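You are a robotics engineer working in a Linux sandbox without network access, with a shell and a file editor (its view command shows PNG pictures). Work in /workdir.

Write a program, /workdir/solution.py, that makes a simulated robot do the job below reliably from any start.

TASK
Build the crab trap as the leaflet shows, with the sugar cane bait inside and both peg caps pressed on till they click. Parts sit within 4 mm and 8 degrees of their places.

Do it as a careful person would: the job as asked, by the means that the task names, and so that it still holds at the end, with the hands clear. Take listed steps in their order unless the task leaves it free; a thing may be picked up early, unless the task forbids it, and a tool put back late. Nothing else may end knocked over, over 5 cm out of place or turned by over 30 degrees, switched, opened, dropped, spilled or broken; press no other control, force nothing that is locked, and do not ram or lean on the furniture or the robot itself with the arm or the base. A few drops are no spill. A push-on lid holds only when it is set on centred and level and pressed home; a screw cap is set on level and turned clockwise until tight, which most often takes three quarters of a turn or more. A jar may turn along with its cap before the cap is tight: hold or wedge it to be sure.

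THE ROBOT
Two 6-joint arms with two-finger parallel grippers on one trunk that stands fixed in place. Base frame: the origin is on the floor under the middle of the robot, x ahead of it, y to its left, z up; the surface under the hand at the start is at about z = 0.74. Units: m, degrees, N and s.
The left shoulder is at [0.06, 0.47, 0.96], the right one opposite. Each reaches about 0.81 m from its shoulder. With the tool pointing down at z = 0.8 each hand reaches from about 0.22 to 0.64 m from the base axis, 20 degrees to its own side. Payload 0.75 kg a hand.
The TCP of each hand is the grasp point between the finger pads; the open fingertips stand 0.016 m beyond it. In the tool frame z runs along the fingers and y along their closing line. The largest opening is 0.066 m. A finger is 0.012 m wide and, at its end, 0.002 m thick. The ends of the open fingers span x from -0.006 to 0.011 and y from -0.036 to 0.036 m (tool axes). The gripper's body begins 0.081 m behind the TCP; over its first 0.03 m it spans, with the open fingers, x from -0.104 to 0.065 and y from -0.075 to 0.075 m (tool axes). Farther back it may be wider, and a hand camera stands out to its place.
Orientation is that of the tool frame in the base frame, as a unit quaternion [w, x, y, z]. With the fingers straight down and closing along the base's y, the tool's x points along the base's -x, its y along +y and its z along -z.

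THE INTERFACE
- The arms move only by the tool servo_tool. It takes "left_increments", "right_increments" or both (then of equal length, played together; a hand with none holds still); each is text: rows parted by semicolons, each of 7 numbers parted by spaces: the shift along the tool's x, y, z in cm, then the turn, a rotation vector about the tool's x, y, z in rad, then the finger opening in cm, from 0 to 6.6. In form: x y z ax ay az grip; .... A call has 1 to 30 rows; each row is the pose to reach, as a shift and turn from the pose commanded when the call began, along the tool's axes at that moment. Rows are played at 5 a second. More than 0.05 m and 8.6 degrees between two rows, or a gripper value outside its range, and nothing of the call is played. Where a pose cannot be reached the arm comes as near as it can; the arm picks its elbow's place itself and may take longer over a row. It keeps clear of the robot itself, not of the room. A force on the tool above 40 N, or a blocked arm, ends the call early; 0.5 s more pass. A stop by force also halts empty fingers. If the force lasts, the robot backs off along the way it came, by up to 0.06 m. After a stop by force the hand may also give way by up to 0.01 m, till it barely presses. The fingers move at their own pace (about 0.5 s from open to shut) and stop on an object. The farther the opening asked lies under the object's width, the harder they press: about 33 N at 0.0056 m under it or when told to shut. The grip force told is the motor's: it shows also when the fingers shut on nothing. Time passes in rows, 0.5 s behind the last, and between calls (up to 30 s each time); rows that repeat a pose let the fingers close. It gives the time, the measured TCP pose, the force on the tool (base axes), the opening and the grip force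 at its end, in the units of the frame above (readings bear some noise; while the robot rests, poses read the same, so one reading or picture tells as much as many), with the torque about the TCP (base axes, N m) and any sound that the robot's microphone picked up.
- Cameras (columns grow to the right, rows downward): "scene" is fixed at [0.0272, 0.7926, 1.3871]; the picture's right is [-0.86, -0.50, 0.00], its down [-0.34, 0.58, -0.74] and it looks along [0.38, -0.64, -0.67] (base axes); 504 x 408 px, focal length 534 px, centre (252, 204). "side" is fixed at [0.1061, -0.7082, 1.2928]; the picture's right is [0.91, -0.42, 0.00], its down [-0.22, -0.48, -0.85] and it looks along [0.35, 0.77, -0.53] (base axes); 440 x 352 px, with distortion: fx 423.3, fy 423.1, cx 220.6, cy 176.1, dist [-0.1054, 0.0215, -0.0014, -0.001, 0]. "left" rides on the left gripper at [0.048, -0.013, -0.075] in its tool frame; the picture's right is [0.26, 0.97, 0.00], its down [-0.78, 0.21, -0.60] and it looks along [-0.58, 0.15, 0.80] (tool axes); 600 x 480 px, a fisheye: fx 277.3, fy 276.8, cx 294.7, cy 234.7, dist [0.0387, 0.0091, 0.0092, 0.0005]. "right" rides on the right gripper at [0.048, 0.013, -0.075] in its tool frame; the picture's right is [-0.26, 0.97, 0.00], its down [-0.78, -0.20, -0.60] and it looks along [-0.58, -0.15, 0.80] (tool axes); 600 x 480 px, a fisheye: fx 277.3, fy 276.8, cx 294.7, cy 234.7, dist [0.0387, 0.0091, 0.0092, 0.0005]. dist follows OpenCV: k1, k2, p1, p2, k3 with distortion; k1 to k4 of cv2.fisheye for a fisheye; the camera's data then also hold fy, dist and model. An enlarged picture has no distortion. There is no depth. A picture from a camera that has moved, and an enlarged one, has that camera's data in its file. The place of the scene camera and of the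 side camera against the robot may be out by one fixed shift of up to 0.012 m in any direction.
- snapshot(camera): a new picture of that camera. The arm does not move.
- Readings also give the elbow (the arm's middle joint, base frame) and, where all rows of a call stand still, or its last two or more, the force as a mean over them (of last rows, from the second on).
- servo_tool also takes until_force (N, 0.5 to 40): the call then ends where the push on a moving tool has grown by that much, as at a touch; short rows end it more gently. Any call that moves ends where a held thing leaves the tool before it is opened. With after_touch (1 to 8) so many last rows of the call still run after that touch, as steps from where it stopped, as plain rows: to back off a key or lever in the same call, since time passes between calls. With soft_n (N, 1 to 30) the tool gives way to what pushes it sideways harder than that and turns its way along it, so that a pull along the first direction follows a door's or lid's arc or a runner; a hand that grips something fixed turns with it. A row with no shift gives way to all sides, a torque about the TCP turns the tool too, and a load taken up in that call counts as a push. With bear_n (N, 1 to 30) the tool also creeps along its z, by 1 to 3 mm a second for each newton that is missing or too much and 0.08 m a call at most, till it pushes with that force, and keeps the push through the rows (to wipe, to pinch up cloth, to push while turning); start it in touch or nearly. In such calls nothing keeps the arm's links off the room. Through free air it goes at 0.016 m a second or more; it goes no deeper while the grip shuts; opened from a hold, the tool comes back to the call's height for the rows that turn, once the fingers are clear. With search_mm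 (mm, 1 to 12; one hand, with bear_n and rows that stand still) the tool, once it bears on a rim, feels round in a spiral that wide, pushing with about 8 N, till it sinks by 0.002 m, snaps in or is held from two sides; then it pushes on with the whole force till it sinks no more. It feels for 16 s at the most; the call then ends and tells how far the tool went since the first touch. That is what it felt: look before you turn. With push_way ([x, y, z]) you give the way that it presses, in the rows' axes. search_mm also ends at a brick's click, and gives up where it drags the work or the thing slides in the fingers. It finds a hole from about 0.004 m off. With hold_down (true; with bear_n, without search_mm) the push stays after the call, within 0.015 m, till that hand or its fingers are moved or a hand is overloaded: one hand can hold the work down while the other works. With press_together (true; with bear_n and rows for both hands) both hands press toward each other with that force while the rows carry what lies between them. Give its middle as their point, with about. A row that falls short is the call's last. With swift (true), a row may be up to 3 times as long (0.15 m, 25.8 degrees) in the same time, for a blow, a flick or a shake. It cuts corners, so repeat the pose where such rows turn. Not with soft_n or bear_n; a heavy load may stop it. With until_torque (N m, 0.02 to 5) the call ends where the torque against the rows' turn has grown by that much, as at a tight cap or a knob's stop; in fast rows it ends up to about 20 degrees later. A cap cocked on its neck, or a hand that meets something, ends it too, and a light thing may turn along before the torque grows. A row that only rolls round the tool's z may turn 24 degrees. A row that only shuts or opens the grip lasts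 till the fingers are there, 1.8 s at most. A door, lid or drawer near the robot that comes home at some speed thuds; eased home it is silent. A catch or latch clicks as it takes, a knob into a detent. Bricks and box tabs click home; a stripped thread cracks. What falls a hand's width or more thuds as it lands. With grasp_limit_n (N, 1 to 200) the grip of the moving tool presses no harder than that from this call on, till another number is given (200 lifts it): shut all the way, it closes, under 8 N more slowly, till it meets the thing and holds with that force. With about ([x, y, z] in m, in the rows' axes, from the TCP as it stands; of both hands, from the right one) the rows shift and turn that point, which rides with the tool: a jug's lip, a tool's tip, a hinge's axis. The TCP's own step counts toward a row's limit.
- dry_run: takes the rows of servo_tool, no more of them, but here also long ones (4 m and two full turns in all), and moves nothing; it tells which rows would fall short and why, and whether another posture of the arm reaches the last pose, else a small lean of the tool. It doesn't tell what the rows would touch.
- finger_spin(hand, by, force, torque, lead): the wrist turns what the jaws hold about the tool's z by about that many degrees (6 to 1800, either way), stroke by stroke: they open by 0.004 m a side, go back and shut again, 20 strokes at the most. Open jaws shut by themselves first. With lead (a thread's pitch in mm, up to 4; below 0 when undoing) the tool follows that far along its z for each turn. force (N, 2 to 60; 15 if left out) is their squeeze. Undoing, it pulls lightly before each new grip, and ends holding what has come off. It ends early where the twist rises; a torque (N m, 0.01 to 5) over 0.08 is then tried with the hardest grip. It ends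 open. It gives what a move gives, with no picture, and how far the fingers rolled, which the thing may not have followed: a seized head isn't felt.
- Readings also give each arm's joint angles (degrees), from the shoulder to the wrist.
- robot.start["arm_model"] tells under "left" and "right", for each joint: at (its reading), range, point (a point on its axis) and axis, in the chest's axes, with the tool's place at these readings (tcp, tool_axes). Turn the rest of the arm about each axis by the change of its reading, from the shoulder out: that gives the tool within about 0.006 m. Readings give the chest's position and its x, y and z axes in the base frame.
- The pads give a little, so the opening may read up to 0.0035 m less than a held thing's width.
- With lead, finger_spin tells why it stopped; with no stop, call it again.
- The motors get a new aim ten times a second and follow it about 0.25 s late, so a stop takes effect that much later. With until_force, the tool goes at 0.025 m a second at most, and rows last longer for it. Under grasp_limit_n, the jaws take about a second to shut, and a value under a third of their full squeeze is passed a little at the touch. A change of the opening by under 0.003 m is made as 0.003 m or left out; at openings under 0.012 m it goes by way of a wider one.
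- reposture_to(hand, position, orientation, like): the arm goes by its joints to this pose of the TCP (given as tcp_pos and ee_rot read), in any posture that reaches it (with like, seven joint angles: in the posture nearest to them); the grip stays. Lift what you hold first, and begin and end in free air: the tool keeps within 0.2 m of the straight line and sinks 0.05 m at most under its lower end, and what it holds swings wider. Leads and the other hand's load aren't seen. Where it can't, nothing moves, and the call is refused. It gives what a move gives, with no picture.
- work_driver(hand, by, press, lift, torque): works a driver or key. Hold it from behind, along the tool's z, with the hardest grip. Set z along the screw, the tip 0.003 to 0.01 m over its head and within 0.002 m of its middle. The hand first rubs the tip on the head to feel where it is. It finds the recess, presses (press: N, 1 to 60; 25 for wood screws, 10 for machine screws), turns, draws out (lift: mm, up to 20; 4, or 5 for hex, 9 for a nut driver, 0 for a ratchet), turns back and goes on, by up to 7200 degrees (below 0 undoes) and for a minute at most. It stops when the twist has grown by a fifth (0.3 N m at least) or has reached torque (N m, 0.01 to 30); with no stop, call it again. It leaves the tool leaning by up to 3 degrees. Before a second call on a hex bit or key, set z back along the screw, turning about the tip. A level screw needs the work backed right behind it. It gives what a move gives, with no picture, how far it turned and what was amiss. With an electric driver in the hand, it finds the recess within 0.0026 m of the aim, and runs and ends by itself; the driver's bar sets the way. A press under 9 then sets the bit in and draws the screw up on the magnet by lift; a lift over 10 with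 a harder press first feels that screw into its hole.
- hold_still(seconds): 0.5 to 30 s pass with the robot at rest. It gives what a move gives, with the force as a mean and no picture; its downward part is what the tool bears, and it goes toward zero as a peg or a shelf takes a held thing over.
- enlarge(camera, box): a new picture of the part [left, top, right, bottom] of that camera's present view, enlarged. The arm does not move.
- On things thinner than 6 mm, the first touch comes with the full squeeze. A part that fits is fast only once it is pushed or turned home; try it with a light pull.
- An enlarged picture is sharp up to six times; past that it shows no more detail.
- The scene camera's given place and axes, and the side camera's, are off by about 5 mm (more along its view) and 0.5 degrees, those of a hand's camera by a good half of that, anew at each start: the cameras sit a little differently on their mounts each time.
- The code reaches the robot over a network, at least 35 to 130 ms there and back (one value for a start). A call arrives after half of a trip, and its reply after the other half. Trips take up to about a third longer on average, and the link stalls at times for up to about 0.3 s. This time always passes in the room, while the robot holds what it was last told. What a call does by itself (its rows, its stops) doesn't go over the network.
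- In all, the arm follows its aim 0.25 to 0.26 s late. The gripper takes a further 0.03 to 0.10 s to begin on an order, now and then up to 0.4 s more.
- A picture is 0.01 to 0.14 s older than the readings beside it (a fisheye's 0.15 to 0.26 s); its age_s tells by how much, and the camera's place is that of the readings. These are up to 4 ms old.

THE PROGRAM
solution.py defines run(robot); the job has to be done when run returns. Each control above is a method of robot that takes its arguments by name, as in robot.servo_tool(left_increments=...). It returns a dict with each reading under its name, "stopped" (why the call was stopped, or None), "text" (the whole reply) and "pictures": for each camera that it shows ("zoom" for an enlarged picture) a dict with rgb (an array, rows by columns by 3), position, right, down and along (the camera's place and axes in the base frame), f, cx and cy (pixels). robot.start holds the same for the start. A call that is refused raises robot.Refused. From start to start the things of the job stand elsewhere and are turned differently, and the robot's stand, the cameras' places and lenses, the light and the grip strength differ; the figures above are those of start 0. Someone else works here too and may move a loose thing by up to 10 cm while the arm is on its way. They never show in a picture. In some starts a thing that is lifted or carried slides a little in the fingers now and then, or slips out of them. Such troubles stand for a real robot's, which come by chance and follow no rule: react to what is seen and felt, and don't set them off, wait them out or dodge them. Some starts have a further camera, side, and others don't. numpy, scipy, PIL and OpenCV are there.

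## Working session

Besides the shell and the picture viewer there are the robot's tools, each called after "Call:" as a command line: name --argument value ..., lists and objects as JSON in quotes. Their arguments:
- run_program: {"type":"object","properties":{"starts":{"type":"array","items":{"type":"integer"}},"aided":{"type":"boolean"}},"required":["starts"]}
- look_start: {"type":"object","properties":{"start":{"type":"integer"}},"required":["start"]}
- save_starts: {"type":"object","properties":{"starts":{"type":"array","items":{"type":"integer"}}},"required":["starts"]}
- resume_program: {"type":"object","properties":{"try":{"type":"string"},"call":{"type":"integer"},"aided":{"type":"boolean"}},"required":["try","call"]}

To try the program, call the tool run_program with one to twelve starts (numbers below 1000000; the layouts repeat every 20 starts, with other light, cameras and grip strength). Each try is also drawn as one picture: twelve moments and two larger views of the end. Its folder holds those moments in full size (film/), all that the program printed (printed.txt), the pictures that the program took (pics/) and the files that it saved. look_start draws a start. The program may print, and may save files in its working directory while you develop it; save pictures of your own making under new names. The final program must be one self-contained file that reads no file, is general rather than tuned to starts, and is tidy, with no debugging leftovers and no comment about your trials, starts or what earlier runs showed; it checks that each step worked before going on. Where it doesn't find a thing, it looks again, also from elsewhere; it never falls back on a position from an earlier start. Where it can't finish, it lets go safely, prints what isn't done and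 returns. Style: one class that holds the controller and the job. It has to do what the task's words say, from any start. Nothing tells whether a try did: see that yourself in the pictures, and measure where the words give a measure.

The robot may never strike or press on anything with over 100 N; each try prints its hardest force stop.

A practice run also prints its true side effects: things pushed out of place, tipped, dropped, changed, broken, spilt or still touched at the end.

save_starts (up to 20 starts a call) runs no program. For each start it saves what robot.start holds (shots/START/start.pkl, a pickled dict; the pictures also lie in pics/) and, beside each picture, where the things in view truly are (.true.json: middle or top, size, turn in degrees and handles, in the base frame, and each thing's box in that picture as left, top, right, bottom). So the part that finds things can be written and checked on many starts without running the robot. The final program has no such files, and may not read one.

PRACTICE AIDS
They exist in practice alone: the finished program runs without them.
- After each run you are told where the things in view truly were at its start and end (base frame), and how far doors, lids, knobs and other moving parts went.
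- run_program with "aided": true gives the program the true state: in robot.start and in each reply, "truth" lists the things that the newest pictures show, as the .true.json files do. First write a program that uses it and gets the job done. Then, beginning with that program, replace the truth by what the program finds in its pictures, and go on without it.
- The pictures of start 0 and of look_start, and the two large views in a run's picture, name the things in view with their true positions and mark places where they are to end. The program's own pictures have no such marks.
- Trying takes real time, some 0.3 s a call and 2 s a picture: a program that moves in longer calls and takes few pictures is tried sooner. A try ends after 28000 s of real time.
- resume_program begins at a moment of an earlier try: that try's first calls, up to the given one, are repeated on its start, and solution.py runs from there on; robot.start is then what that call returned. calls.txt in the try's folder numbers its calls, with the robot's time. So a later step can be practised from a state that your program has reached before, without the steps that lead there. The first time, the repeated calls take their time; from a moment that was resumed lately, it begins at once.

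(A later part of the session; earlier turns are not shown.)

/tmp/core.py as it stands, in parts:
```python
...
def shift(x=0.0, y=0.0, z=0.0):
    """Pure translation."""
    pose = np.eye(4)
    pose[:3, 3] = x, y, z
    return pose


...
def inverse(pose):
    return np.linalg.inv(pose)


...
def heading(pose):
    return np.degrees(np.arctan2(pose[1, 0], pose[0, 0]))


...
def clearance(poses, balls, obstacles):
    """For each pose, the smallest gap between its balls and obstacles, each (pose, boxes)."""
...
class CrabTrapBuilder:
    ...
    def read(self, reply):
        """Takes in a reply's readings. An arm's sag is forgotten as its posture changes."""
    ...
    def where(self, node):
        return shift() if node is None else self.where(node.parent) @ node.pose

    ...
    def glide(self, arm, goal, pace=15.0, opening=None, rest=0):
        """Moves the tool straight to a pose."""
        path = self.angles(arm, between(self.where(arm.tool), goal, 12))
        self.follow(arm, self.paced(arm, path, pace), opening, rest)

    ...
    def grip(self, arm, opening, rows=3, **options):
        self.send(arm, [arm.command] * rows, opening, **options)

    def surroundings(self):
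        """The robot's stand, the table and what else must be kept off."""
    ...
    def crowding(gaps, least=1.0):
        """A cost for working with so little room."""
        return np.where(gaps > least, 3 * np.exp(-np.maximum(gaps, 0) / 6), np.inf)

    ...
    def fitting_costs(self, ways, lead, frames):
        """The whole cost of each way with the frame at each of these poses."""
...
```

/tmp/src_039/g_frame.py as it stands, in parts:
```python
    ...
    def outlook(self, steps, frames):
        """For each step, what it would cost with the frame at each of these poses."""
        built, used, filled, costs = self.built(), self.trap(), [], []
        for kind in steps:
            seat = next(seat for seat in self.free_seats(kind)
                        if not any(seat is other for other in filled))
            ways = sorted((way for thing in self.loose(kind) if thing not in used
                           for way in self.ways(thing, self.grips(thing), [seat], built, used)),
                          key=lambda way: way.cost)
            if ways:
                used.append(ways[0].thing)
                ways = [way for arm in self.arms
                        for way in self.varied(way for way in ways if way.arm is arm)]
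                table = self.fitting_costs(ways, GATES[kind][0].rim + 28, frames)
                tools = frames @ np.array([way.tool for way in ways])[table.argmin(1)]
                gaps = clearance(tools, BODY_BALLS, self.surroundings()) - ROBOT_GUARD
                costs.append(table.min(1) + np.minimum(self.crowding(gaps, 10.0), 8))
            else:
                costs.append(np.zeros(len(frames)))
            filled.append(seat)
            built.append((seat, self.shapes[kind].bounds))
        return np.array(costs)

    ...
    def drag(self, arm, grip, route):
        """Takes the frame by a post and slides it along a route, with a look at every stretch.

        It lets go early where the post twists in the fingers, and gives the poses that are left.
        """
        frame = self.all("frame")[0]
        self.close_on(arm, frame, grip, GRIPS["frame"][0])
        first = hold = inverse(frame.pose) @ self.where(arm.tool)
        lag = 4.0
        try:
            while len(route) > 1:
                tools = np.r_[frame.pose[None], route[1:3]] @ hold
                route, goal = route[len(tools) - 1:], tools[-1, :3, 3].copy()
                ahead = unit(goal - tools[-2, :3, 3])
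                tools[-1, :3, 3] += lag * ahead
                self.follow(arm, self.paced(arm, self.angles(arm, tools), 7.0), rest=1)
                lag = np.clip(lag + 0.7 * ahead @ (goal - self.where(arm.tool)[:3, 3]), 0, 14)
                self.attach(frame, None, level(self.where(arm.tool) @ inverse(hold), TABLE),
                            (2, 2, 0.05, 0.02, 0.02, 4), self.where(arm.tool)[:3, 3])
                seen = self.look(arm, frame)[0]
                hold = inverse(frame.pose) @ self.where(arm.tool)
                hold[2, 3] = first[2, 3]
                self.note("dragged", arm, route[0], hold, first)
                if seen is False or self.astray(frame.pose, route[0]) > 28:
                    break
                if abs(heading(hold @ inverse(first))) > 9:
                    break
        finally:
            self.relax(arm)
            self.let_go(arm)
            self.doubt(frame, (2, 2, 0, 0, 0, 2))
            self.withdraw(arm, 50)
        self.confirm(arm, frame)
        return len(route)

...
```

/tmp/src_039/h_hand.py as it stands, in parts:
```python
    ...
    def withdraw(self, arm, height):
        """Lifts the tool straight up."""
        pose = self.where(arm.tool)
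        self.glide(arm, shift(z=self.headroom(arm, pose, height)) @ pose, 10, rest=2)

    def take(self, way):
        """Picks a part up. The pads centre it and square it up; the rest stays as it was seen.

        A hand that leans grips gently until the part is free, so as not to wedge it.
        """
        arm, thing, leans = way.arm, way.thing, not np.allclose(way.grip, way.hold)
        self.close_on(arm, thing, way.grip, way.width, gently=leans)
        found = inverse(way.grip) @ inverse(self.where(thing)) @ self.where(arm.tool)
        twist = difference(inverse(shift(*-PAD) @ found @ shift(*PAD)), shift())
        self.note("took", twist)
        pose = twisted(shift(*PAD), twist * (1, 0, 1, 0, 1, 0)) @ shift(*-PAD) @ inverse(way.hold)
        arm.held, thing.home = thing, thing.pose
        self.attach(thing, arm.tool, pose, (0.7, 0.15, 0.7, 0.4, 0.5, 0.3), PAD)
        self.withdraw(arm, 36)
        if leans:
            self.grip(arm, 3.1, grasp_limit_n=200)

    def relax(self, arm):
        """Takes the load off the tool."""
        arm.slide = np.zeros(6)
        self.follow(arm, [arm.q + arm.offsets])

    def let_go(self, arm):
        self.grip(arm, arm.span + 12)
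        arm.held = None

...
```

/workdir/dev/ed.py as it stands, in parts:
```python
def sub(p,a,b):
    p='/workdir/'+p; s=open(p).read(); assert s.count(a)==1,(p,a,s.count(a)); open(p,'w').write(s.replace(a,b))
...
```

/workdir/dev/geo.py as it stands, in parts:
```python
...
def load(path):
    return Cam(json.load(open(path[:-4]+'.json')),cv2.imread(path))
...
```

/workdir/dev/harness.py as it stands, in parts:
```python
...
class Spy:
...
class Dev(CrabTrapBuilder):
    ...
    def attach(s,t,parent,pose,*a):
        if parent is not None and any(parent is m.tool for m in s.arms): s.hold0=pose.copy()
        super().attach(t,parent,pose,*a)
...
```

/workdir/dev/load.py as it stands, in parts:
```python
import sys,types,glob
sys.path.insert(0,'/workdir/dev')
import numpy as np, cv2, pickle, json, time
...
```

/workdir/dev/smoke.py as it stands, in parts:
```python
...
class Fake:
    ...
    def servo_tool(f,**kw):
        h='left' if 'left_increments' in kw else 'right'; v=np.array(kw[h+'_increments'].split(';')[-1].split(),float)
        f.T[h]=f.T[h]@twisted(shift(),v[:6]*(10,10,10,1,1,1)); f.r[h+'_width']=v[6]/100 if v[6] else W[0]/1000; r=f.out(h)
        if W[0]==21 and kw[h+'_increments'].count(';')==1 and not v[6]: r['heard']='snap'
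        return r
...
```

```bash
cd /workdir; ls -la runs/040_start155/step_0227.pkl; cat > dev/mkres.py <<'E'
"""mkres.py frozen.pkl 'code' : solution.py that goes on from a frozen state (resume at that call)."""
import sys,glob,base64,zlib
src=''.join(open(f).read() for f in sorted(glob.glob('/workdir/src/[a-x]_*.py')))+open('/workdir/dev/harness.py').read()
blob=base64.b64encode(zlib.compress(open(sys.argv[1],'rb').read(),9)).decode()
n=int(sys.argv[1][-8:-4])
src+=f'''
def run(robot):
    import sys,types,base64,zlib
    m=sys.modules.setdefault('core',types.ModuleType('core')); m.Node=Node
    d,kw=pickle.loads(zlib.decompress(base64.b64decode({blob!r})))
    b=Dev.__new__(Dev); vars(b).update(d); b.robot=Spy(robot); b.robot.n={n}; b.reply=robot.start; b.faults=(Trouble,robot.Refused,ValueError)
    for k,v in dict(lag=4.0).items(): vars(b).setdefault(k,v)
    try: exec({sys.argv[2]!r})
    except Exception: traceback.print_exc(file=sys.stdout)
    pickle.dump([None]*{n}+b.robot.log,open('calls.pkl','wb')); pickle.dump(b.dumps,open('looks.pkl','wb')); print('\\n'*2500)
'''
open('/workdir/solution.py','w').write(src); print(len(src))
E
python3 - <<'E'
import sys; sys.path.insert(0,'/workdir/dev')
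from ed import sub
sub('src/h_hand.py','''        arm.held, thing.home = thing, thing.pose
        self.attach(thing, arm.tool, pose, (0.7, 0.15, 0.7, 0.4, 0.5, 0.3), PAD)
        self.withdraw(arm, 36)
        if leans:
            self.grip(arm, 3.1, grasp_limit_n=200)
''','''        arm.held, thing.home = thing, thing.pose
        self.attach(thing, arm.tool, pose, (0.7, 0.15, 0.7, 0.4, 0.5, 0.3), PAD)
        if leans and thing.kind in PLATES:
            self.ease_out(arm)
        self.withdraw(arm, 36 - (self.where(thing) - thing.home)[2, 3])
        if leans:
            self.grip(arm, 3.1, grasp_limit_n=200)

    def ease_out(self, arm):
        """Lifts a plate from its slot in small steps, and follows it as it tips to the pads."""
        start, aside = self.where(arm.tool), (arm.held.home - self.where(arm.held))[:2, 3]
        for share in np.linspace(0.2, 1, 5):
            self.glide(arm, shift(*aside * share, 18 * share) @ start, rest=2)
''')
sub('src/g_frame.py','''                gaps = clearance(tools, BODY_BALLS, self.surroundings()) - ROBOT_GUARD
                costs.append(table.min(1) + np.minimum(self.crowding(gaps, 10.0), 8))
''','''                gaps = np.min([clearance(shift(z=lift) @ tools, BODY_BALLS, self.surroundings())
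                               for lift in (0, lead / 2, lead)], axis=0) - ROBOT_GUARD
                costs.append(table.min(1) + np.minimum(self.crowding(gaps, 10.0), 8))
''')
sub('src/g_frame.py','''                table = self.fitting_costs(ways, GATES[kind][0].rim + 28, frames)
''','''                lead = GATES[kind][0].rim + 28
                table = self.fitting_costs(ways, lead, frames)
''')
E
python3 dev/mkres.py runs/040_start155/step_0227.pkl "
w=b.best_way('grille'); b.note('way',w); b.take(w)
for n,k,r in b.robot.log:
    if n=='servo_tool' and 'right_increments' in k: print(r['stopped'],r['right_width'],r['right_grip_force'],r['right_tcp_pos'],r['right_force'])
b.look(w.arm)
"
```

```text
ls: cannot access 'runs/040_start155/step_0227.pkl': No such file or directory
Traceback (most recent call last):
  File "/workdir/dev/mkres.py", line 4, in <module>
    blob=base64.b64encode(zlib.compress(open(sys.argv[1],'rb').read(),9)).decode()
                                        ~~~~^^^^^^^^^^^^^^^^^^
FileNotFoundError: [Errno 2] No such file or directory: 'runs/040_start155/step_0227.pkl'
```

Call:
resume_program --try "040_start155" --call 227 --aided true

```text
start 155: the program ran to its end; ended at 322 s after 3 calls; force stops 0; side effects: none; picture: runs/044_start155/film.png
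truly, at the start (base frame, m): trap frame middle [0.511, 0.091, 0.806], turned 163.0 degrees; sugar cane bait middle [0.521, 0.246, 0.76], turned 48.0 degrees; side board middle [0.488, -0.135, 0.785], turned -90.0 degrees; side board middle [0.55, -0.135, 0.785], turned -90.0 degrees; wire grille middle [0.612, -0.077, 0.785], turned 0.0 degrees; trap roof middle [0.587, 0.409, 0.753], turned -89.0 degrees; drop door middle [0.612, -0.193, 0.818], turned 0.0 degrees; lever rest middle [0.38, 0.543, 0.771], turned -70.0 degrees; trap lever middle [0.486, 0.419, 0.764], turned -90.0 degrees; trigger stick middle [0.43, 0.377, 0.807], turned -90.0 degrees; peg cap middle [0.625, 0.555, 0.75], turned 21.0 degrees; peg cap middle [0.377, 0.49, 0.75], turned -29.0 degrees
truly, at the end (base frame, m): trap frame middle [0.394, -0.09, 0.806], turned -85.0 degrees; sugar cane bait middle [0.388, -0.028, 0.776], turned 124.0 degrees; side board middle [0.346, -0.094, 0.793], turned -86.0 degrees; side board middle [0.44, -0.086, 0.793], turned -86.0 degrees; wire grille middle [0.612, -0.077, 0.785], turned 0.0 degrees; trap roof middle [0.587, 0.409, 0.753], turned -89.0 degrees; drop door middle [0.612, -0.193, 0.818], turned 0.0 degrees; lever rest middle [0.38, 0.543, 0.771], turned -70.0 degrees; trap lever middle [0.486, 0.419, 0.764], turned -90.0 degrees; trigger stick middle [0.43, 0.377, 0.807], turned -90.0 degrees; peg cap middle [0.625, 0.555, 0.75], turned 21.0 degrees; peg cap middle [0.377, 0.49, 0.75], turned -29.0 degrees; hummingbird feeder leaflet middle [0.771, -0.067, 0.873], turned 90.0 degrees
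None 0.0 6.1 [0.2891, -0.4655, 1.0767] [-1.8, 0.0, -2.4]
None 0.0 6.4 [0.2726, -0.4487, 1.1256] [-0.1, -1.9, -4.5]
None 0.0
```

```bash
cd /workdir; grep -v '^\s*$' runs/044_start155/printed.txt | cut -c1-200
```

```text
None 0.0 6.1 [0.2891, -0.4655, 1.0767] [-1.8, 0.0, -2.4]
None 0.0 6.4 [0.2726, -0.4487, 1.1256] [-0.1, -1.9, -4.5]
None 0.0
```

```bash
cd /workdir; ls runs/040_start155/step*; python3 - <<'E'
import sys; sys.path.insert(0,'/workdir/dev')
from ed import sub
sub('src/g_frame.py','''        It lets go early where the post twists in the fingers, and gives the poses that are left.
''','''        The soft arm is led ahead by as much as it lags, and a stretch that fell short is repeated.
        It lets go early where the post twists in the fingers, and gives the poses that are left.
''')
sub('src/g_frame.py','''        lag = 4.0
''','''        lag, repeats = 4.0, 0
''')
sub('src/g_frame.py','''                lag = np.clip(lag + 0.7 * ahead @ (goal - self.where(arm.tool)[:3, 3]), 0, 14)
''','''                short = ahead @ (goal - self.where(arm.tool)[:3, 3])
                lag = np.clip(lag + 0.7 * short, 0, 24)
''')
sub('src/g_frame.py','''                if abs(heading(hold @ inverse(first))) > 9:
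                    break
''','''                if abs(heading(hold @ inverse(first))) > 9:
                    break
                if short > 9 and len(route) == 1 and repeats < 2:
                    route, repeats = np.r_[route, route], repeats + 1
''')
E
python3 dev/mkres.py runs/040_start155/step_0178.pkl "
b.do_step()
k0=[i for i,(n,k,r) in enumerate(b.robot.log) if k.get('grasp_limit_n')==8][0]
for n,k,r in b.robot.log[k0:k0+9]:
    if n=='servo_tool' and 'right_increments' in k: print(r['stopped'],r['right_width'],r['right_grip_force'],r['right_tcp_pos'],r['right_force'])
"
```

```text
runs/040_start155/step_0015.pkl
runs/040_start155/step_0048.pkl
runs/040_start155/step_0125.pkl
runs/040_start155/step_0178.pkl
runs/040_start155/step_0240.pkl
runs/040_start155/step_0249.pkl
runs/040_start155/step_0258.pkl
runs/040_start155/step_0267.pkl
runs/040_start155/step_0276.pkl
runs/040_start155/step_0288.pkl
runs/040_start155/step_0295.pkl
440516
```

Call:
resume_program --try "040_start155" --call 178 --aided true

```text
start 155: the program ran to its end; ended at 388 s after 103 calls; force stops 0; side effects: none; picture: runs/045_start155/film.png
truly, at the start (base frame, m): trap frame middle [0.511, 0.091, 0.806], turned 163.0 degrees; sugar cane bait middle [0.521, 0.246, 0.76], turned 48.0 degrees; side board middle [0.488, -0.135, 0.785], turned -90.0 degrees; side board middle [0.55, -0.135, 0.785], turned -90.0 degrees; wire grille middle [0.612, -0.077, 0.785], turned 0.0 degrees; trap roof middle [0.587, 0.409, 0.753], turned -89.0 degrees; drop door middle [0.612, -0.193, 0.818], turned 0.0 degrees; lever rest middle [0.38, 0.543, 0.771], turned -70.0 degrees; trap lever middle [0.486, 0.419, 0.764], turned -90.0 degrees; trigger stick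 middle [0.43, 0.377, 0.807], turned -90.0 degrees; peg cap middle [0.625, 0.555, 0.75], turned 21.0 degrees; peg cap middle [0.377, 0.49, 0.75], turned -29.0 degrees
truly, at the end (base frame, m): trap frame middle [0.393, -0.086, 0.806], turned -85.0 degrees; sugar cane bait middle [0.387, -0.024, 0.776], turned 124.0 degrees; side board middle [0.347, -0.09, 0.793], turned -85.0 degrees; side board middle [0.44, -0.081, 0.793], turned -85.0 degrees; wire grille middle [0.384, 0.026, 0.793], turned -85.0 degrees; trap roof middle [0.587, 0.409, 0.753], turned -89.0 degrees; drop door middle [0.612, -0.193, 0.818], turned 0.0 degrees; lever rest middle [0.38, 0.543, 0.771], turned -70.0 degrees; trap lever middle [0.486, 0.419, 0.764], turned -90.0 degrees; trigger stick middle [0.43, 0.377, 0.807], turned -90.0 degrees; peg cap middle [0.625, 0.555, 0.75], turned 21.0 degrees; peg cap middle [0.377, 0.49, 0.75], turned -29.0 degrees; hummingbird feeder leaflet middle [0.771, -0.067, 0.873], turned 90.0 degrees
```

```bash
cd /workdir; grep -v '^\s*$' runs/045_start155/printed.txt | grep -v "LOOK\|rub" | cut -c1-200
```

```text
[178] ROUTE 23 [448.4 76.4] -5.17
[186]   dragged [380 12] -94 astray 11 twist -0.1 [-0.1 -0.3] F [5 -11 -4]
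[188]   dragged [382 39] -94 astray 9 twist -0.2 [-0.3 -0.4] F [5 -11 -4]
[190]   dragged [382 62] -94 astray 10 twist -0.2 [-0.4 -0.4] F [5 -10 -5]
[192]   dragged [383 88] -94 astray 8 twist -0.2 [-0.6 -0.5] F [6 -9 -4]
[194]   dragged [388 109] -88 astray 18 twist 0.2 [-0.6 -0.6] F [5 -10 -5]
[196]   dragged [393 109] -88 astray 60 twist 8.5 [0 0] F [-13 11 9]
[200] ROUTE 18 [381.5 -94.9] -87.81
[207]   dragged [404 97] -93 astray 21 twist -1.0 [0.6 0.3] F [-9 14 6]
[209]   dragged [403 65] -94 astray 14 twist -0.8 [1 0.4] F [-8 14 6]
[211]   dragged [404 39] -94 astray 15 twist -0.9 [1.3 0.5] F [-7 14 4]
[213]   dragged [404 14] -94 astray 14 twist -1.1 [1.5 0.5] F [-8 14 4]
[215]   dragged [384 -7] -86 astray 8 twist -1.2 [1.9 0.5] F [9 -4 -4]
[217]   dragged [391 -36] -86 astray 12 twist -1.3 [2.2 0.5] F [-8 15 4]
[219]   dragged [392 -58] -86 astray 14 twist -1.3 [2.4 0.5] F [-7 16 3]
[221]   dragged [394 -82] -86 astray 16 twist -1.3 [2.7 0.4] F [-7 17 4]
[223]   dragged [393 -89] -86 astray 18 twist -1.3 [2.9 0.3] F [-6 17 1]
[227] ROUTE 1 [392.8 -88.2] -85.52
[227] WAY grille right 18 grip [20 -2 72] [-0.26 0.27 -0.93]
[233] took [2.5 5.2 -2.1 -1 0.4 0.1]
[245]   off [-3 10.6 113.9 5.1 1.1 0.2]
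[248]   off [-0.5 0.7 109.6 0.2 0.2 0]
[258]   off [0.4 1.4 91.9 0.2 -0.1 -0.2]
[261]   off [-0.7 -1 81.2 -0.2 0.1 0.2]
[270]   off [-0.9 0.7 70.6 -0.4 0.3 0]
[276]   off [-1 0.7 1.1 0.1 0.1 0]
[281] PLACED grille True [-0.5 0.6 0.5 -0.1 -0.2 -0.2] err [-0.6 -0.7 0] 387s
None 0.0099 5.8 [0.6065, -0.0989, 0.8189] [-16.3, -9.6, 1.3]
None 0.0084 17.7 [0.6036, -0.0995, 0.8197] [21.7, 12.8, -5.9]
None 0.008 17.1 [0.6021, -0.0999, 0.8204] [27.0, 17.0, -9.9]
None 0.008 16.3 [0.6017, -0.101, 0.8213] [27.9, 16.5, -10.2]
None 0.008 16.0 [0.6005, -0.1024, 0.8233] [28.9, 16.9, -11.5]
None 0.0076 15.7 [0.5989, -0.1041, 0.8262] [29.0, 16.6, -11.4]
None 0.0072 14.3 [0.5971, -0.1072, 0.8338] [11.1, 7.3, -14.1]
None 0.0068 27.7 [0.5965, -0.1087, 0.8355] [4.7, 2.6, -12.0]
None 0.0068 27.4 [0.4363, -0.0047, 0.9507] [11.7, 16.6, 2.9]
```

```bash
cd /workdir; cat > /tmp/mkv.py <<'E'
import pickle,sys,numpy as np
L=pickle.load(open('/workdir/runs/040_start155/calls.pkl','rb'))
a,b=L[233][1],L[234][1]
R=np.array([[float(x) for x in r.split()] for r in b['right_increments'].split(';')])
pace=float(sys.argv[1]); a['grasp_limit_n']=float(sys.argv[2]); H=float(sys.argv[3]); d=(R[-1]-R[0])/27.3
rows=[R[-1]-d*(36-h) for h in np.r_[np.arange(pace,H,pace),H,H,H]]
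b2={'right_increments':'; '.join(' '.join('%.5f'%x for x in r) for r in rows)}
open('/workdir/solution.py','w').write(f'''
def run(robot):
    a={a!r}
    b={b2!r}
    for kw in (a,b):
        r=robot.servo_tool(**kw); print(r['stopped'],r['right_width'],r['right_grip_force'],r['right_tcp_pos'],r['right_force'])
    r=robot.hold_still(seconds=2); print(r['stopped'],r['right_width'],r['right_tcp_pos'])
''')
E
python3 /tmp/mkv.py 8 12 48
```

```text
(no output)
```

Call:
resume_program --try "040_start155" --call 233

```text
start 155: the program ran to its end; ended at 336 s after 3 calls; force stops 0; side effects: wtrap grille is still touched; picture: runs/046_start155/film.png
truly, at the start (base frame, m): trap frame middle [0.511, 0.091, 0.806], turned 163.0 degrees; sugar cane bait middle [0.521, 0.246, 0.76], turned 48.0 degrees; side board middle [0.488, -0.135, 0.785], turned -90.0 degrees; side board middle [0.55, -0.135, 0.785], turned -90.0 degrees; wire grille middle [0.612, -0.077, 0.785], turned 0.0 degrees; trap roof middle [0.587, 0.409, 0.753], turned -89.0 degrees; drop door middle [0.612, -0.193, 0.818], turned 0.0 degrees; lever rest middle [0.38, 0.543, 0.771], turned -70.0 degrees; trap lever middle [0.486, 0.419, 0.764], turned -90.0 degrees; trigger stick middle [0.43, 0.377, 0.807], turned -90.0 degrees; peg cap middle [0.625, 0.555, 0.75], turned 21.0 degrees; peg cap middle [0.377, 0.49, 0.75], turned -29.0 degrees
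truly, at the end (base frame, m): trap frame middle [0.394, -0.09, 0.806], turned -85.0 degrees; sugar cane bait middle [0.388, -0.028, 0.776], turned 124.0 degrees; side board middle [0.346, -0.094, 0.793], turned -86.0 degrees; side board middle [0.44, -0.086, 0.793], turned -86.0 degrees; wire grille middle [0.606, -0.071, 0.8], turned 1.0 degrees; trap roof middle [0.587, 0.409, 0.753], turned -89.0 degrees; drop door middle [0.612, -0.193, 0.818], turned 0.0 degrees; lever rest middle [0.38, 0.543, 0.771], turned -70.0 degrees; trap lever middle [0.486, 0.419, 0.764], turned -90.0 degrees; trigger stick middle [0.43, 0.377, 0.807], turned -90.0 degrees; peg cap middle [0.625, 0.555, 0.75], turned 21.0 degrees; peg cap middle [0.377, 0.49, 0.75], turned -29.0 degrees; hummingbird feeder leaflet middle [0.771, -0.067, 0.873], turned 90.0 degrees; perch ring middle [0.972, -0.177, 0.75], turned 90.0 degrees; brass thumb nut middle [0.447, 0.65, 0.757], turned -90.0 degrees; mainsail middle [0.666, -0.527, 0.851], turned 90.0 degrees
None 0.0103 11.9 [0.6087, -0.0981, 0.8219] [-8.6, -5.5, 4.0]
None 0.0076 16.5 [0.5976, -0.0888, 0.8461] [16.8, 13.8, -11.3]
None 0.0076 [0.5982, -0.0892, 0.8477]
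```

```bash
cd /workdir; ls; diff -r /tmp/src_039 src; cat /tmp/mkv.py
```

```text
__pycache__
dev
pics
runs
shots
solution.py
src
start0
diff -r /tmp/src_039/g_frame.py src/g_frame.py
22c22,23
<                 table = self.fitting_costs(ways, GATES[kind][0].rim + 28, frames)
---
>                 lead = GATES[kind][0].rim + 28
>                 table = self.fitting_costs(ways, lead, frames)
24c25,26
<                 gaps = clearance(tools, BODY_BALLS, self.surroundings()) - ROBOT_GUARD
---
>                 gaps = np.min([clearance(shift(z=lift) @ tools, BODY_BALLS, self.surroundings())
>                                for lift in (0, lead / 2, lead)], axis=0) - ROBOT_GUARD
133a136
>         The soft arm is led ahead by as much as it lags, and a stretch that fell short is repeated.
139c142
<         lag = 4.0
---
>         lag, repeats = 4.0, 0
147c150,151
<                 lag = np.clip(lag + 0.7 * ahead @ (goal - self.where(arm.tool)[:3, 3]), 0, 14)
---
>                 short = ahead @ (goal - self.where(arm.tool)[:3, 3])
>                 lag = np.clip(lag + 0.7 * short, 0, 24)
157a162,163
>                 if short > 9 and len(route) == 1 and repeats < 2:
>                     route, repeats = np.r_[route, route], repeats + 1
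diff -r /tmp/src_039/h_hand.py src/h_hand.py
60c60,62
<         self.withdraw(arm, 36)
---
>         if leans and thing.kind in PLATES:
>             self.ease_out(arm)
>         self.withdraw(arm, 36 - (self.where(thing) - thing.home)[2, 3])
62a65,70
> 
>     def ease_out(self, arm):
>         """Lifts a plate from its slot in small steps, and follows it as it tips to the pads."""
>         start, aside = self.where(arm.tool), (arm.held.home - self.where(arm.held))[:2, 3]
>         for share in np.linspace(0.2, 1, 5):
>             self.glide(arm, shift(*aside * share, 18 * share) @ start, rest=2)
import pickle,sys,numpy as np
L=pickle.load(open('/workdir/runs/040_start155/calls.pkl','rb'))
a,b=L[233][1],L[234][1]
R=np.array([[float(x) for x in r.split()] for r in b['right_increments'].split(';')])
pace=float(sys.argv[1]); a['grasp_limit_n']=float(sys.argv[2]); H=float(sys.argv[3]); d=(R[-1]-R[0])/27.3
rows=[R[-1]-d*(36-h) for h in np.r_[np.arange(pace,H,pace),H,H,H]]
b2={'right_increments':'; '.join(' '.join('%.5f'%x for x in r) for r in rows)}
open('/workdir/solution.py','w').write(f'''
def run(robot):
    a={a!r}
    b={b2!r}
    for kw in (a,b):
        r=robot.servo_tool(**kw); print(r['stopped'],r['right_width'],r['right_grip_force'],r['right_tcp_pos'],r['right_force'])
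    r=robot.hold_still(seconds=2); print(r['stopped'],r['right_width'],r['right_tcp_pos'])
''')
```

```bash
cd /workdir; cat src/h_hand.py
```

```text
    # ---- Handling ----

    def confirm(self, arm, thing, afresh=False):
        """Looks, and makes sure that a thing stands about as it was thought to."""
        before, view = thing.pose, self.view(arm)
        if not self.study(view, [thing], [thing] * afresh)[0]:
            raise self.setback(arm, f"the {thing.kind} is not where it was", thing)
        if thing.kind in ROUND and self.shows_hole(view, thing):
            thing.pose = thing.pose @ thing.shape.reversed
        change = difference(thing.pose, before)
        if length(change[:3]) > 22 or length(change[3:]) > 0.3:
            raise Trouble(f"the {thing.kind} stands otherwise than it seemed")

    def close_on(self, arm, thing, grip, width, gently=False):
        """Brings the open fingers round a thing and shuts them on it."""
        arm.span, pose = width, self.where(thing) @ grip
        self.make_way(arm)
        self.travel(arm, shift(z=self.headroom(arm, pose, 55)) @ pose, width + APPROACH)
        self.doubt(thing, (2, 2, 0, 0, 0, 1))
        if self.racked(thing):
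            self.covariance[thing.slot, thing.slot] += self.slack(thing) / 9
        self.confirm(arm, thing, afresh=thing.kind not in PLATES)
        self.glide(arm, self.where(thing) @ grip, 10)
        self.confirm(arm, thing)
        self.settle(arm, self.where(thing) @ grip)
        self.grip(arm, 0, 4, grasp_limit_n=8 if gently else 200)
        if not -3.5 < arm.width - width < (9 if gently else 3.5):
            raise self.setback(arm, f"the fingers did not shut on the {thing.kind}", thing)

    @staticmethod
    def holds(arm):
        return arm.held is not None and arm.width > arm.span - 4

    def headroom(self, arm, pose, wanted):
        """How far, up to the wanted height, the tool can rise straight from a pose."""
        lifts = np.linspace(wanted, min(wanted, 10), 10)
        q = joint_angles(arm.hand, np.array([shift(z=lift) @ pose for lift in lifts]))
        return lifts[np.argmax(np.r_[q[:-1, 2] > 22, True])]

    def withdraw(self, arm, height):
        """Lifts the tool straight up."""
        pose = self.where(arm.tool)
        self.glide(arm, shift(z=self.headroom(arm, pose, height)) @ pose, 10, rest=2)

    def take(self, way):
        """Picks a part up. The pads centre it and square it up; the rest stays as it was seen.

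        A hand that leans grips gently until the part is free, so as not to wedge it.
        """
        arm, thing, leans = way.arm, way.thing, not np.allclose(way.grip, way.hold)
        self.close_on(arm, thing, way.grip, way.width, gently=leans)
        found = inverse(way.grip) @ inverse(self.where(thing)) @ self.where(arm.tool)
        twist = difference(inverse(shift(*-PAD) @ found @ shift(*PAD)), shift())
        self.note("took", twist)
        pose = twisted(shift(*PAD), twist * (1, 0, 1, 0, 1, 0)) @ shift(*-PAD) @ inverse(way.hold)
        arm.held, thing.home = thing, thing.pose
        self.attach(thing, arm.tool, pose, (0.7, 0.15, 0.7, 0.4, 0.5, 0.3), PAD)
        if leans and thing.kind in PLATES:
            self.ease_out(arm)
        self.withdraw(arm, 36 - (self.where(thing) - thing.home)[2, 3])
        if leans:
            self.grip(arm, 3.1, grasp_limit_n=200)

    def ease_out(self, arm):
        """Lifts a plate from its slot in small steps, and follows it as it tips to the pads."""
        start, aside = self.where(arm.tool), (arm.held.home - self.where(arm.held))[:2, 3]
        for share in np.linspace(0.2, 1, 5):
            self.glide(arm, shift(*aside * share, 18 * share) @ start, rest=2)

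    def relax(self, arm):
        """Takes the load off the tool."""
        arm.slide = np.zeros(6)
        self.follow(arm, [arm.q + arm.offsets])

    def let_go(self, arm):
        self.grip(arm, arm.span + 12)
        arm.held = None

    # ---- Fitting ----

    def target(self, way, gate):
        """The axes of a way's base, shifted by as much as the gate's host is off its own seat."""
        point, pose = way.seat[:3, 3] + (gate.x, 0, gate.rim), self.where(way.base)
        for host in self.all(gate.host):
            pose = pose @ shift(*(apply(host.pose @ inverse(host.seat), point) - point)[:2])
        return pose

    def offset(self, way, gate):
        """How far the part's point that meets a gate is from its seat, in the base's axes."""
        point = way.seat[:3, 3] + (gate.x, 0, 0)
        placed = inverse(self.target(way, gate)) @ self.where(way.thing)
        return apply(placed @ inverse(way.seat), point) - point

    def aim(self, way, gate, height):
        """The tool's pose that holds the part on its way in, at this height above its seat."""
        detour = DETOURS.get(way.thing.kind) if way.base in self.all("frame") else None
        aside = np.interp(height, *detour) if detour else 0.0
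        return self.target(way, gate) @ shift(aside, 0, height) @ way.seat @ inverse(way.thing.pose)

    def swayed(self, way, gate, height, sway):
        """That pose with the part swung aside at the gate, by the wrist alone."""
        tool = self.aim(way, gate, height)
        base = self.target(way, gate) @ shift(*way.seat[:3, 3] + (0, 0, height))
        wrist = apply(tool, (0, 0, -WRIST_TO_TCP))
        lever, sway = apply(base, (gate.x, 0, 0)) - wrist, base[:3, :2] @ sway
        axis = unit(apply(base, (gate.pivot, 0, 0)) - wrist if gate.pivot
                    else np.cross(lever, sway))
        angle = sway @ sway / (np.cross(axis, lever) @ sway + 1e-9)
        return twisted(shift(*wrist), np.r_[0, 0, 0, axis * angle]) @ shift(*-wrist) @ tool

    def rub(self, way, gate):
        """Lowers the part through a gate, lightly and from side to side, until the hand sinks."""
        height = min(self.offset(way, gate)[2], gate.rim + 3)
        for sway in gate.sways:
            now = self.offset(way, gate)[2]
            if now < gate.rim - 5:
                return
            height = max(height - 1.3, now - 3.5)
            self.follow(way.arm, [self.angles(way.arm, self.swayed(way, gate, height, sway))])
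            self.note("rub", way, gate, height - gate.rim, sway)

    def call_helper(self, way):
        """Brings the idle hand's camera to where it sees the held part's gates from the side."""
        arm, helper = way.arm, self.other(way.arm)
        point = np.mean([way.seat[:3, 3] + (gate.x, 0, gate.rim) for gate in way.gates], axis=0)
        point = apply(self.where(way.base), point)
        x, y, _ = point - SHOULDERS[helper.hand]
        limbs = (self.limbs(arm, arm.q + arm.offsets)
                 + self.limbs(arm, self.angles(arm, self.aim(way, way.gates[-1], 0))))
        for _, pose in self.vantage([helper], point, 280, 45, np.degrees(np.arctan2(y, x)), limbs):
            with contextlib.suppress(Trouble):
                self.travel(helper, pose, 66)
                way.eyes = [helper, arm]

    def observe(self, way, *sought):
        """Looks with each camera that is on a way; a thing is seen if one of them sees it."""
        found = zip(*[self.look(arm, *sought) for arm in way.eyes])
        return [True if True in seen else seen[-1] for seen in found]

    def watch(self, way, touched):
        """Looks at the held part and at what it goes into, which a touch may have shifted."""
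        arm, thing, share = way.arm, way.thing, 1.0 if touched else 0.2
        hosts = [host for gate in way.gates for host in self.all(gate.host)]
        frames = [frame for frame in self.all("frame") if frame is way.base]
        if not self.holds(arm):
            raise Trouble(f"the {thing.kind} slipped out of the fingers")
        self.doubt(thing, share * np.array((0.3, 0.05, 0.3, 0.1, 2, 0.1)), pivot=PAD)
        for frame in frames:
            self.doubt(frame, share * np.array((1, 1, 0, 0, 0, 0.5)))
        for host in hosts:
            self.doubt(host, share * np.full(6, 0.3))
        held, *others = self.observe(way, thing, *frames, *hosts)
        if held is False:
            self.doubt(thing, (8, 0.3, 8, 1, 15, 1), pivot=PAD)
            held, *others = self.observe(way, thing, *frames, *hosts)
        self.note("off", way)
        if frames and others[0] is False and way.tries < 2:
            raise Trouble("the frame is not where it was", way.base)

    def passed(self, way, gate):
        x, y, z = self.offset(way, gate)
        return gate is OPEN_GATE or z < gate.rim - 3 and max(abs(x), abs(y)) < 5

    def lower(self, way, gate, height, pace):
        """Lowers the part along its way in."""
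        heights = np.linspace(self.offset(way, gate)[2], height, 12)[1:]
        poses = np.array([self.where(way.arm.tool)] + [self.aim(way, gate, h) for h in heights])
        self.follow(way.arm, self.paced(way.arm, self.angles(way.arm, poses), pace))

    def thread(self, way):
        """Leads the held part through its gates, with a look before and after each."""
        arm, gates, felt, way.eyes = way.arm, way.gates, None, [way.arm]
        above = self.aim(way, gates[0], gates[0].rim)
        self.travel(arm, shift(z=self.headroom(arm, above, 22)) @ above)
        if way.base:
            self.call_helper(way)
        for _ in range(5 + 4 * len(gates)):
            self.watch(way, felt is not None)
            gate = next((gate for gate in gates if not self.passed(way, gate)), None)
            if gate is None:
                return
            aside, gap = length(self.offset(way, gate)[:2]), self.offset(way, gate)[2] - gate.rim
            ready = gap < 14 and aside < (12 if gap > 2 else 3)
            felt = gate if ready and felt is not gate else None
            if felt and gap > 2:
                self.lower(way, gate, gate.rim + 4, 2)
                self.settle(arm, self.aim(way, gate, gate.rim + 4), 0.8, tries=3)
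            if felt:
                self.rub(way, gate)
                continue
            if gap < 6:
                self.withdraw(arm, 7 - gap)
            if aside > 15:
                self.travel(arm, self.aim(way, gate, gate.rim + 12))
            else:
                self.lower(way, gate, gate.rim + 9, 4)
        raise self.setback(arm, f"the {way.thing.kind} does not go in")

    def sink(self, way):
        """Lowers a threaded part until it is seated or goes no farther."""
        gate, before = way.gates[-1], np.inf
        while 0.8 < (now := self.offset(way, gate)[2]) < before - 1:
            self.lower(way, gate, now - 30 if now > 36 else -1.5, 5)
            before = now

    def centre(self, way):
        """Shifts a seated part to the middle of its play."""
        for _ in range(3):
            if length(self.offset(way, MIDDLE)[:2]) < 0.9:
                return
            goal = self.aim(way, MIDDLE, 0.3)
            self.follow(way.arm, [self.angles(way.arm, goal)])
            self.settle(way.arm, goal, 0.5, tries=2)
            self.watch(way, True)
        self.note("centre", self.offset(way, MIDDLE))

    def press(self, way):
        """Presses a cap ever harder, toward the inside of the frame's foot; tells if it clicked."""
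        arm = way.arm
        q, point = arm.q + arm.offsets, self.where(way.thing)[:3, 3]
        push = unit(apply(way.base.pose, way.seat[:3, 3] * (0.9, 0.8, 0)) - point)
        bend = np.degrees(push @ jacobian(arm.hand, q, point)[:3] / 1000 / JOINT_STIFFNESS)
        arm.slide = np.clip(10 * bend, -1, 1)
        for force in range(6, 43, 6):
            stopped = self.send(arm, [self.commanded(arm, q + force * bend)] * 2)
            self.note("press", way, force, force * bend, arm.q + arm.offsets - q)
            if self.clicked() or stopped:
                break
        self.send(arm, [self.commanded(arm, q)] * 2)
        return self.clicked()

    def clicked(self):
        """Whether a cap has been heard to click, and not to pop off again."""
        return max(self.heard.rfind("snap"), self.heard.rfind("click")) > self.heard.rfind("pop")

    @staticmethod
    def snaps(way):
        return way.thing.kind == "cap" and way.base is not None

    def seat(self, way):
        """Brings the held part home, and makes sure that it is there."""
        gate, self.heard = way.gates[-1], ""
        self.thread(way)
        for attempt in range(3):
            if attempt:
                stuck = self.offset(way, gate)[2] - 1
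                self.rub(way, SimpleNamespace(**{**vars(gate), "rim": stuck}))
            self.sink(way)
            if self.snaps(way) and self.press(way):
                return
            self.watch(way, True)
            if not self.snaps(way) and all(self.offset(way, gate)[2] < 3.5 for gate in way.gates):
                return
        raise self.setback(way.arm, f"the {way.thing.kind} does not go home")

    def release(self, way):
        """Lets a seated part go and lifts the hand clear. A cap is not eased off before that."""
        arm, thing = way.arm, way.thing
        pose = self.where(way.base) @ way.seat
        pose[:2, 3] = self.where(thing)[:2, 3]
        if not self.snaps(way):
            self.relax(arm)
        self.let_go(arm)
        if way.base in self.all("frame"):
            thing.fitted, thing.seat = True, way.seat
            self.attach(thing, way.base, way.seat, (0.7, 0.7, 0.3, 0.3, 0.3, 0.5))
            self.doubt(way.base, (1, 1, 0, 0, 0, 0.5))
        else:
            self.attach(thing, None, pose, (3, 3, 0.05, 0.02, 0.02, 3))
        self.withdraw(arm, 60)

    def carry(self, way):
        """Takes a part and seats it. Where that fails it tries anew, while the grip is good."""
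        arm, thing = way.arm, way.thing
        self.take(way)
        if way.base:
            self.lift_out(way)
        for way.tries in range(3):
            try:
                self.seat(way)
                if way.base and thing.kind in CENTRED:
                    self.centre(way)
                return self.release(way)
            except Trouble as trouble:
                self.note("trouble", trouble)
                if not self.holds(arm):
                    raise
                self.lift_out(way)
                if way.tries == 2 or length(difference(thing.pose @ way.hold, shift())[3:]) > 0.25:
                    raise
                if trouble.lost:
                    self.seek(trouble.lost)
                self.make_way(arm)

    def lift_out(self, way):
        """Draws the held part back through its gates, if it has come that far."""
        x, y, z = self.offset(way, way.gates[0])
        if np.hypot(x, y) < 40:
            self.withdraw(way.arm, max(10, way.gates[0].rim + 15 - z))

    def set_aside(self, thing, **aims):
        """Puts a part on a free spot of the bench."""
        way = self.way_aside(thing, **aims)
        thing.relays += 1
        if way is None:
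            raise Trouble(f"there is no free spot for the {thing.kind}")
        self.note("aside", thing.kind, way.arm.hand, way.seat[:2, 3], way.cost)
        self.carry(way)
        self.confirm(way.arm, thing, afresh=True)

    def put_back(self, arm):
        """Returns the part in a hand to where it was taken from."""
        thing = arm.held
        gate = HOME_GATES.get(thing.kind, OPEN_GATE)
        base = None if gate is OPEN_GATE else self.stand(thing)
        way = SimpleNamespace(arm=arm, thing=thing, base=base, gates=[gate], tries=0,
                              seat=inverse(self.where(base)) @ thing.home)
        self.make_way(arm)
        try:
            self.seat(way)
        except Trouble:
            if not self.holds(arm) or length(self.offset(way, gate)) > gate.rim + 12:
                raise
        self.release(way)

    # ---- The job ----

    def prepare(self, steps):
        """Gives a way to fit the next part, once the frame and the part stand right for it."""
        for thing in self.loose(steps[0]):
            if thing.misses > 2:
                self.seek(thing)
        way = self.best_way(steps[0])
        if way is None or way.cost > 20 or len(steps) == len(STEPS) - 1 and not self.slid:
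            self.slid = True
            self.slide_frame(steps)
            way = self.best_way(steps[0])
        while way and way.relay:
            self.set_aside(way.thing, wanted=([way.arm], way.grip))
            way = self.best_way(steps[0])
        if way is None:
            raise Trouble(f"the {steps[0]} is out of reach", self.loose(steps[0])[0])
        return way

    def fit_part(self, way):
        """Fits a part, and checks that it has stayed in its seat."""
        thing = way.thing
        self.note("way", way)
        self.carry(way)
        seen = self.observe(way, way.base, thing)[1]
        self.note("placed", way, seen)
        if not (seen and self.in_seat(thing)):
            seen = self.inspect(thing) or seen
        if seen is False or not self.in_seat(thing) or self.snaps(way) and not self.clicked():
            thing.fitted = False
            self.attach(thing, None, self.where(thing), (2, 2, 2, 2, 2, 2))
            raise Trouble(f"the {thing.kind} has not stayed in its seat", None if seen else thing)

    @staticmethod
    def in_seat(part):
        """Whether a fitted part is thought to be at its place, with no end of it raised."""
        middle = part.shape.middle
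        points = middle + np.outer((0, -0.5, 0.5), part.shape.size * (1, 0, 0))
        errors = apply(part.pose, points) - apply(part.seat, points)
        return length(errors[0]) < 4 and errors[:, 2].max() < 5

    def inspect(self, part):
        """Looks at a fitted part from several sides, until it shows in its seat; tells if seen."""
        seen = False
        for tilt, spin in ((35, 45), (35, -45), (10, 0)):
            for view in self.lookout(apply(self.where(part), part.shape.middle), 260, tilt, spin):
                self.doubt(part, (0.7, 0.7, 0.7, 0.5, 0.5, 0.5))
                seen = self.study(view, [part.parent, part])[1] or seen
            if seen and self.in_seat(part):
                break
        return seen

    def free_hands(self):
        """Puts back what the hands hold and lifts them clear; gives a part that has fallen."""
        fallen = None
        for arm in self.arms:
            if self.holds(arm):
                self.put_back(arm)
                continue
            if arm.held:
                fallen, arm.held = arm.held, None
                below = level(self.where(fallen), TABLE)
                self.attach(fallen, None, below, (9, 9, 0.05, 0.02, 0.02, 9))
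            if self.where(arm.tool)[2, 3] < TABLE + 200:
                self.grip(arm, max(arm.opening, arm.width + 12))
                self.withdraw(arm, 45)
        return fallen

    def steps_left(self):
        fitted = [thing.kind for thing in self.things if thing.fitted]
        return [kind for i, kind in enumerate(STEPS) if STEPS[:i].count(kind) >= fitted.count(kind)]

    def do_step(self):
        """Does the next step, trying anew after each trouble."""
        steps, lost = self.steps_left(), None
        for attempt in range(8):
            try:
                if attempt:
                    lost = self.free_hands() or lost
                if lost:
                    self.seek(lost)
                lost = None
                if steps == self.steps_left():
                    self.fit_part(self.prepare(steps))
                return
            except self.faults as trouble:
                self.note("trouble", trouble)
                lost = getattr(trouble, "lost", None) or lost
                if attempt == 7:
                    raise

    def check_trap(self):
        """Looks at the finished trap from two sides; gives the parts that have left their seats."""
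        frame, *parts = self.trap()
        for part in parts:
            self.doubt(part, (0.5, 0.5, 0.5, 0.3, 0.3, 0.3))
        for spin in (50, -50):
            for view in self.lookout(apply(frame.pose, (0, 0, 100)), 330, 40, spin):
                self.study(view, [frame, *parts])
        self.note("final", parts)
        return [part.kind for part in parts if not self.in_seat(part)]

    def build(self):
        """Does the whole job, or as much of it as can be done."""
        try:
            self.survey()
            while self.steps_left():
                self.do_step()
            amiss = self.check_trap()
            print(f"Not in place: {', '.join(amiss)}." if amiss else "The crab trap is built.")
        except self.faults as trouble:
            print(f"Stopped, because {trouble}. Not fitted: {', '.join(self.steps_left())}.")
            with contextlib.suppress(*self.faults):
                self.free_hands()
        with contextlib.suppress(*self.faults):
            self.make_way(None)
```

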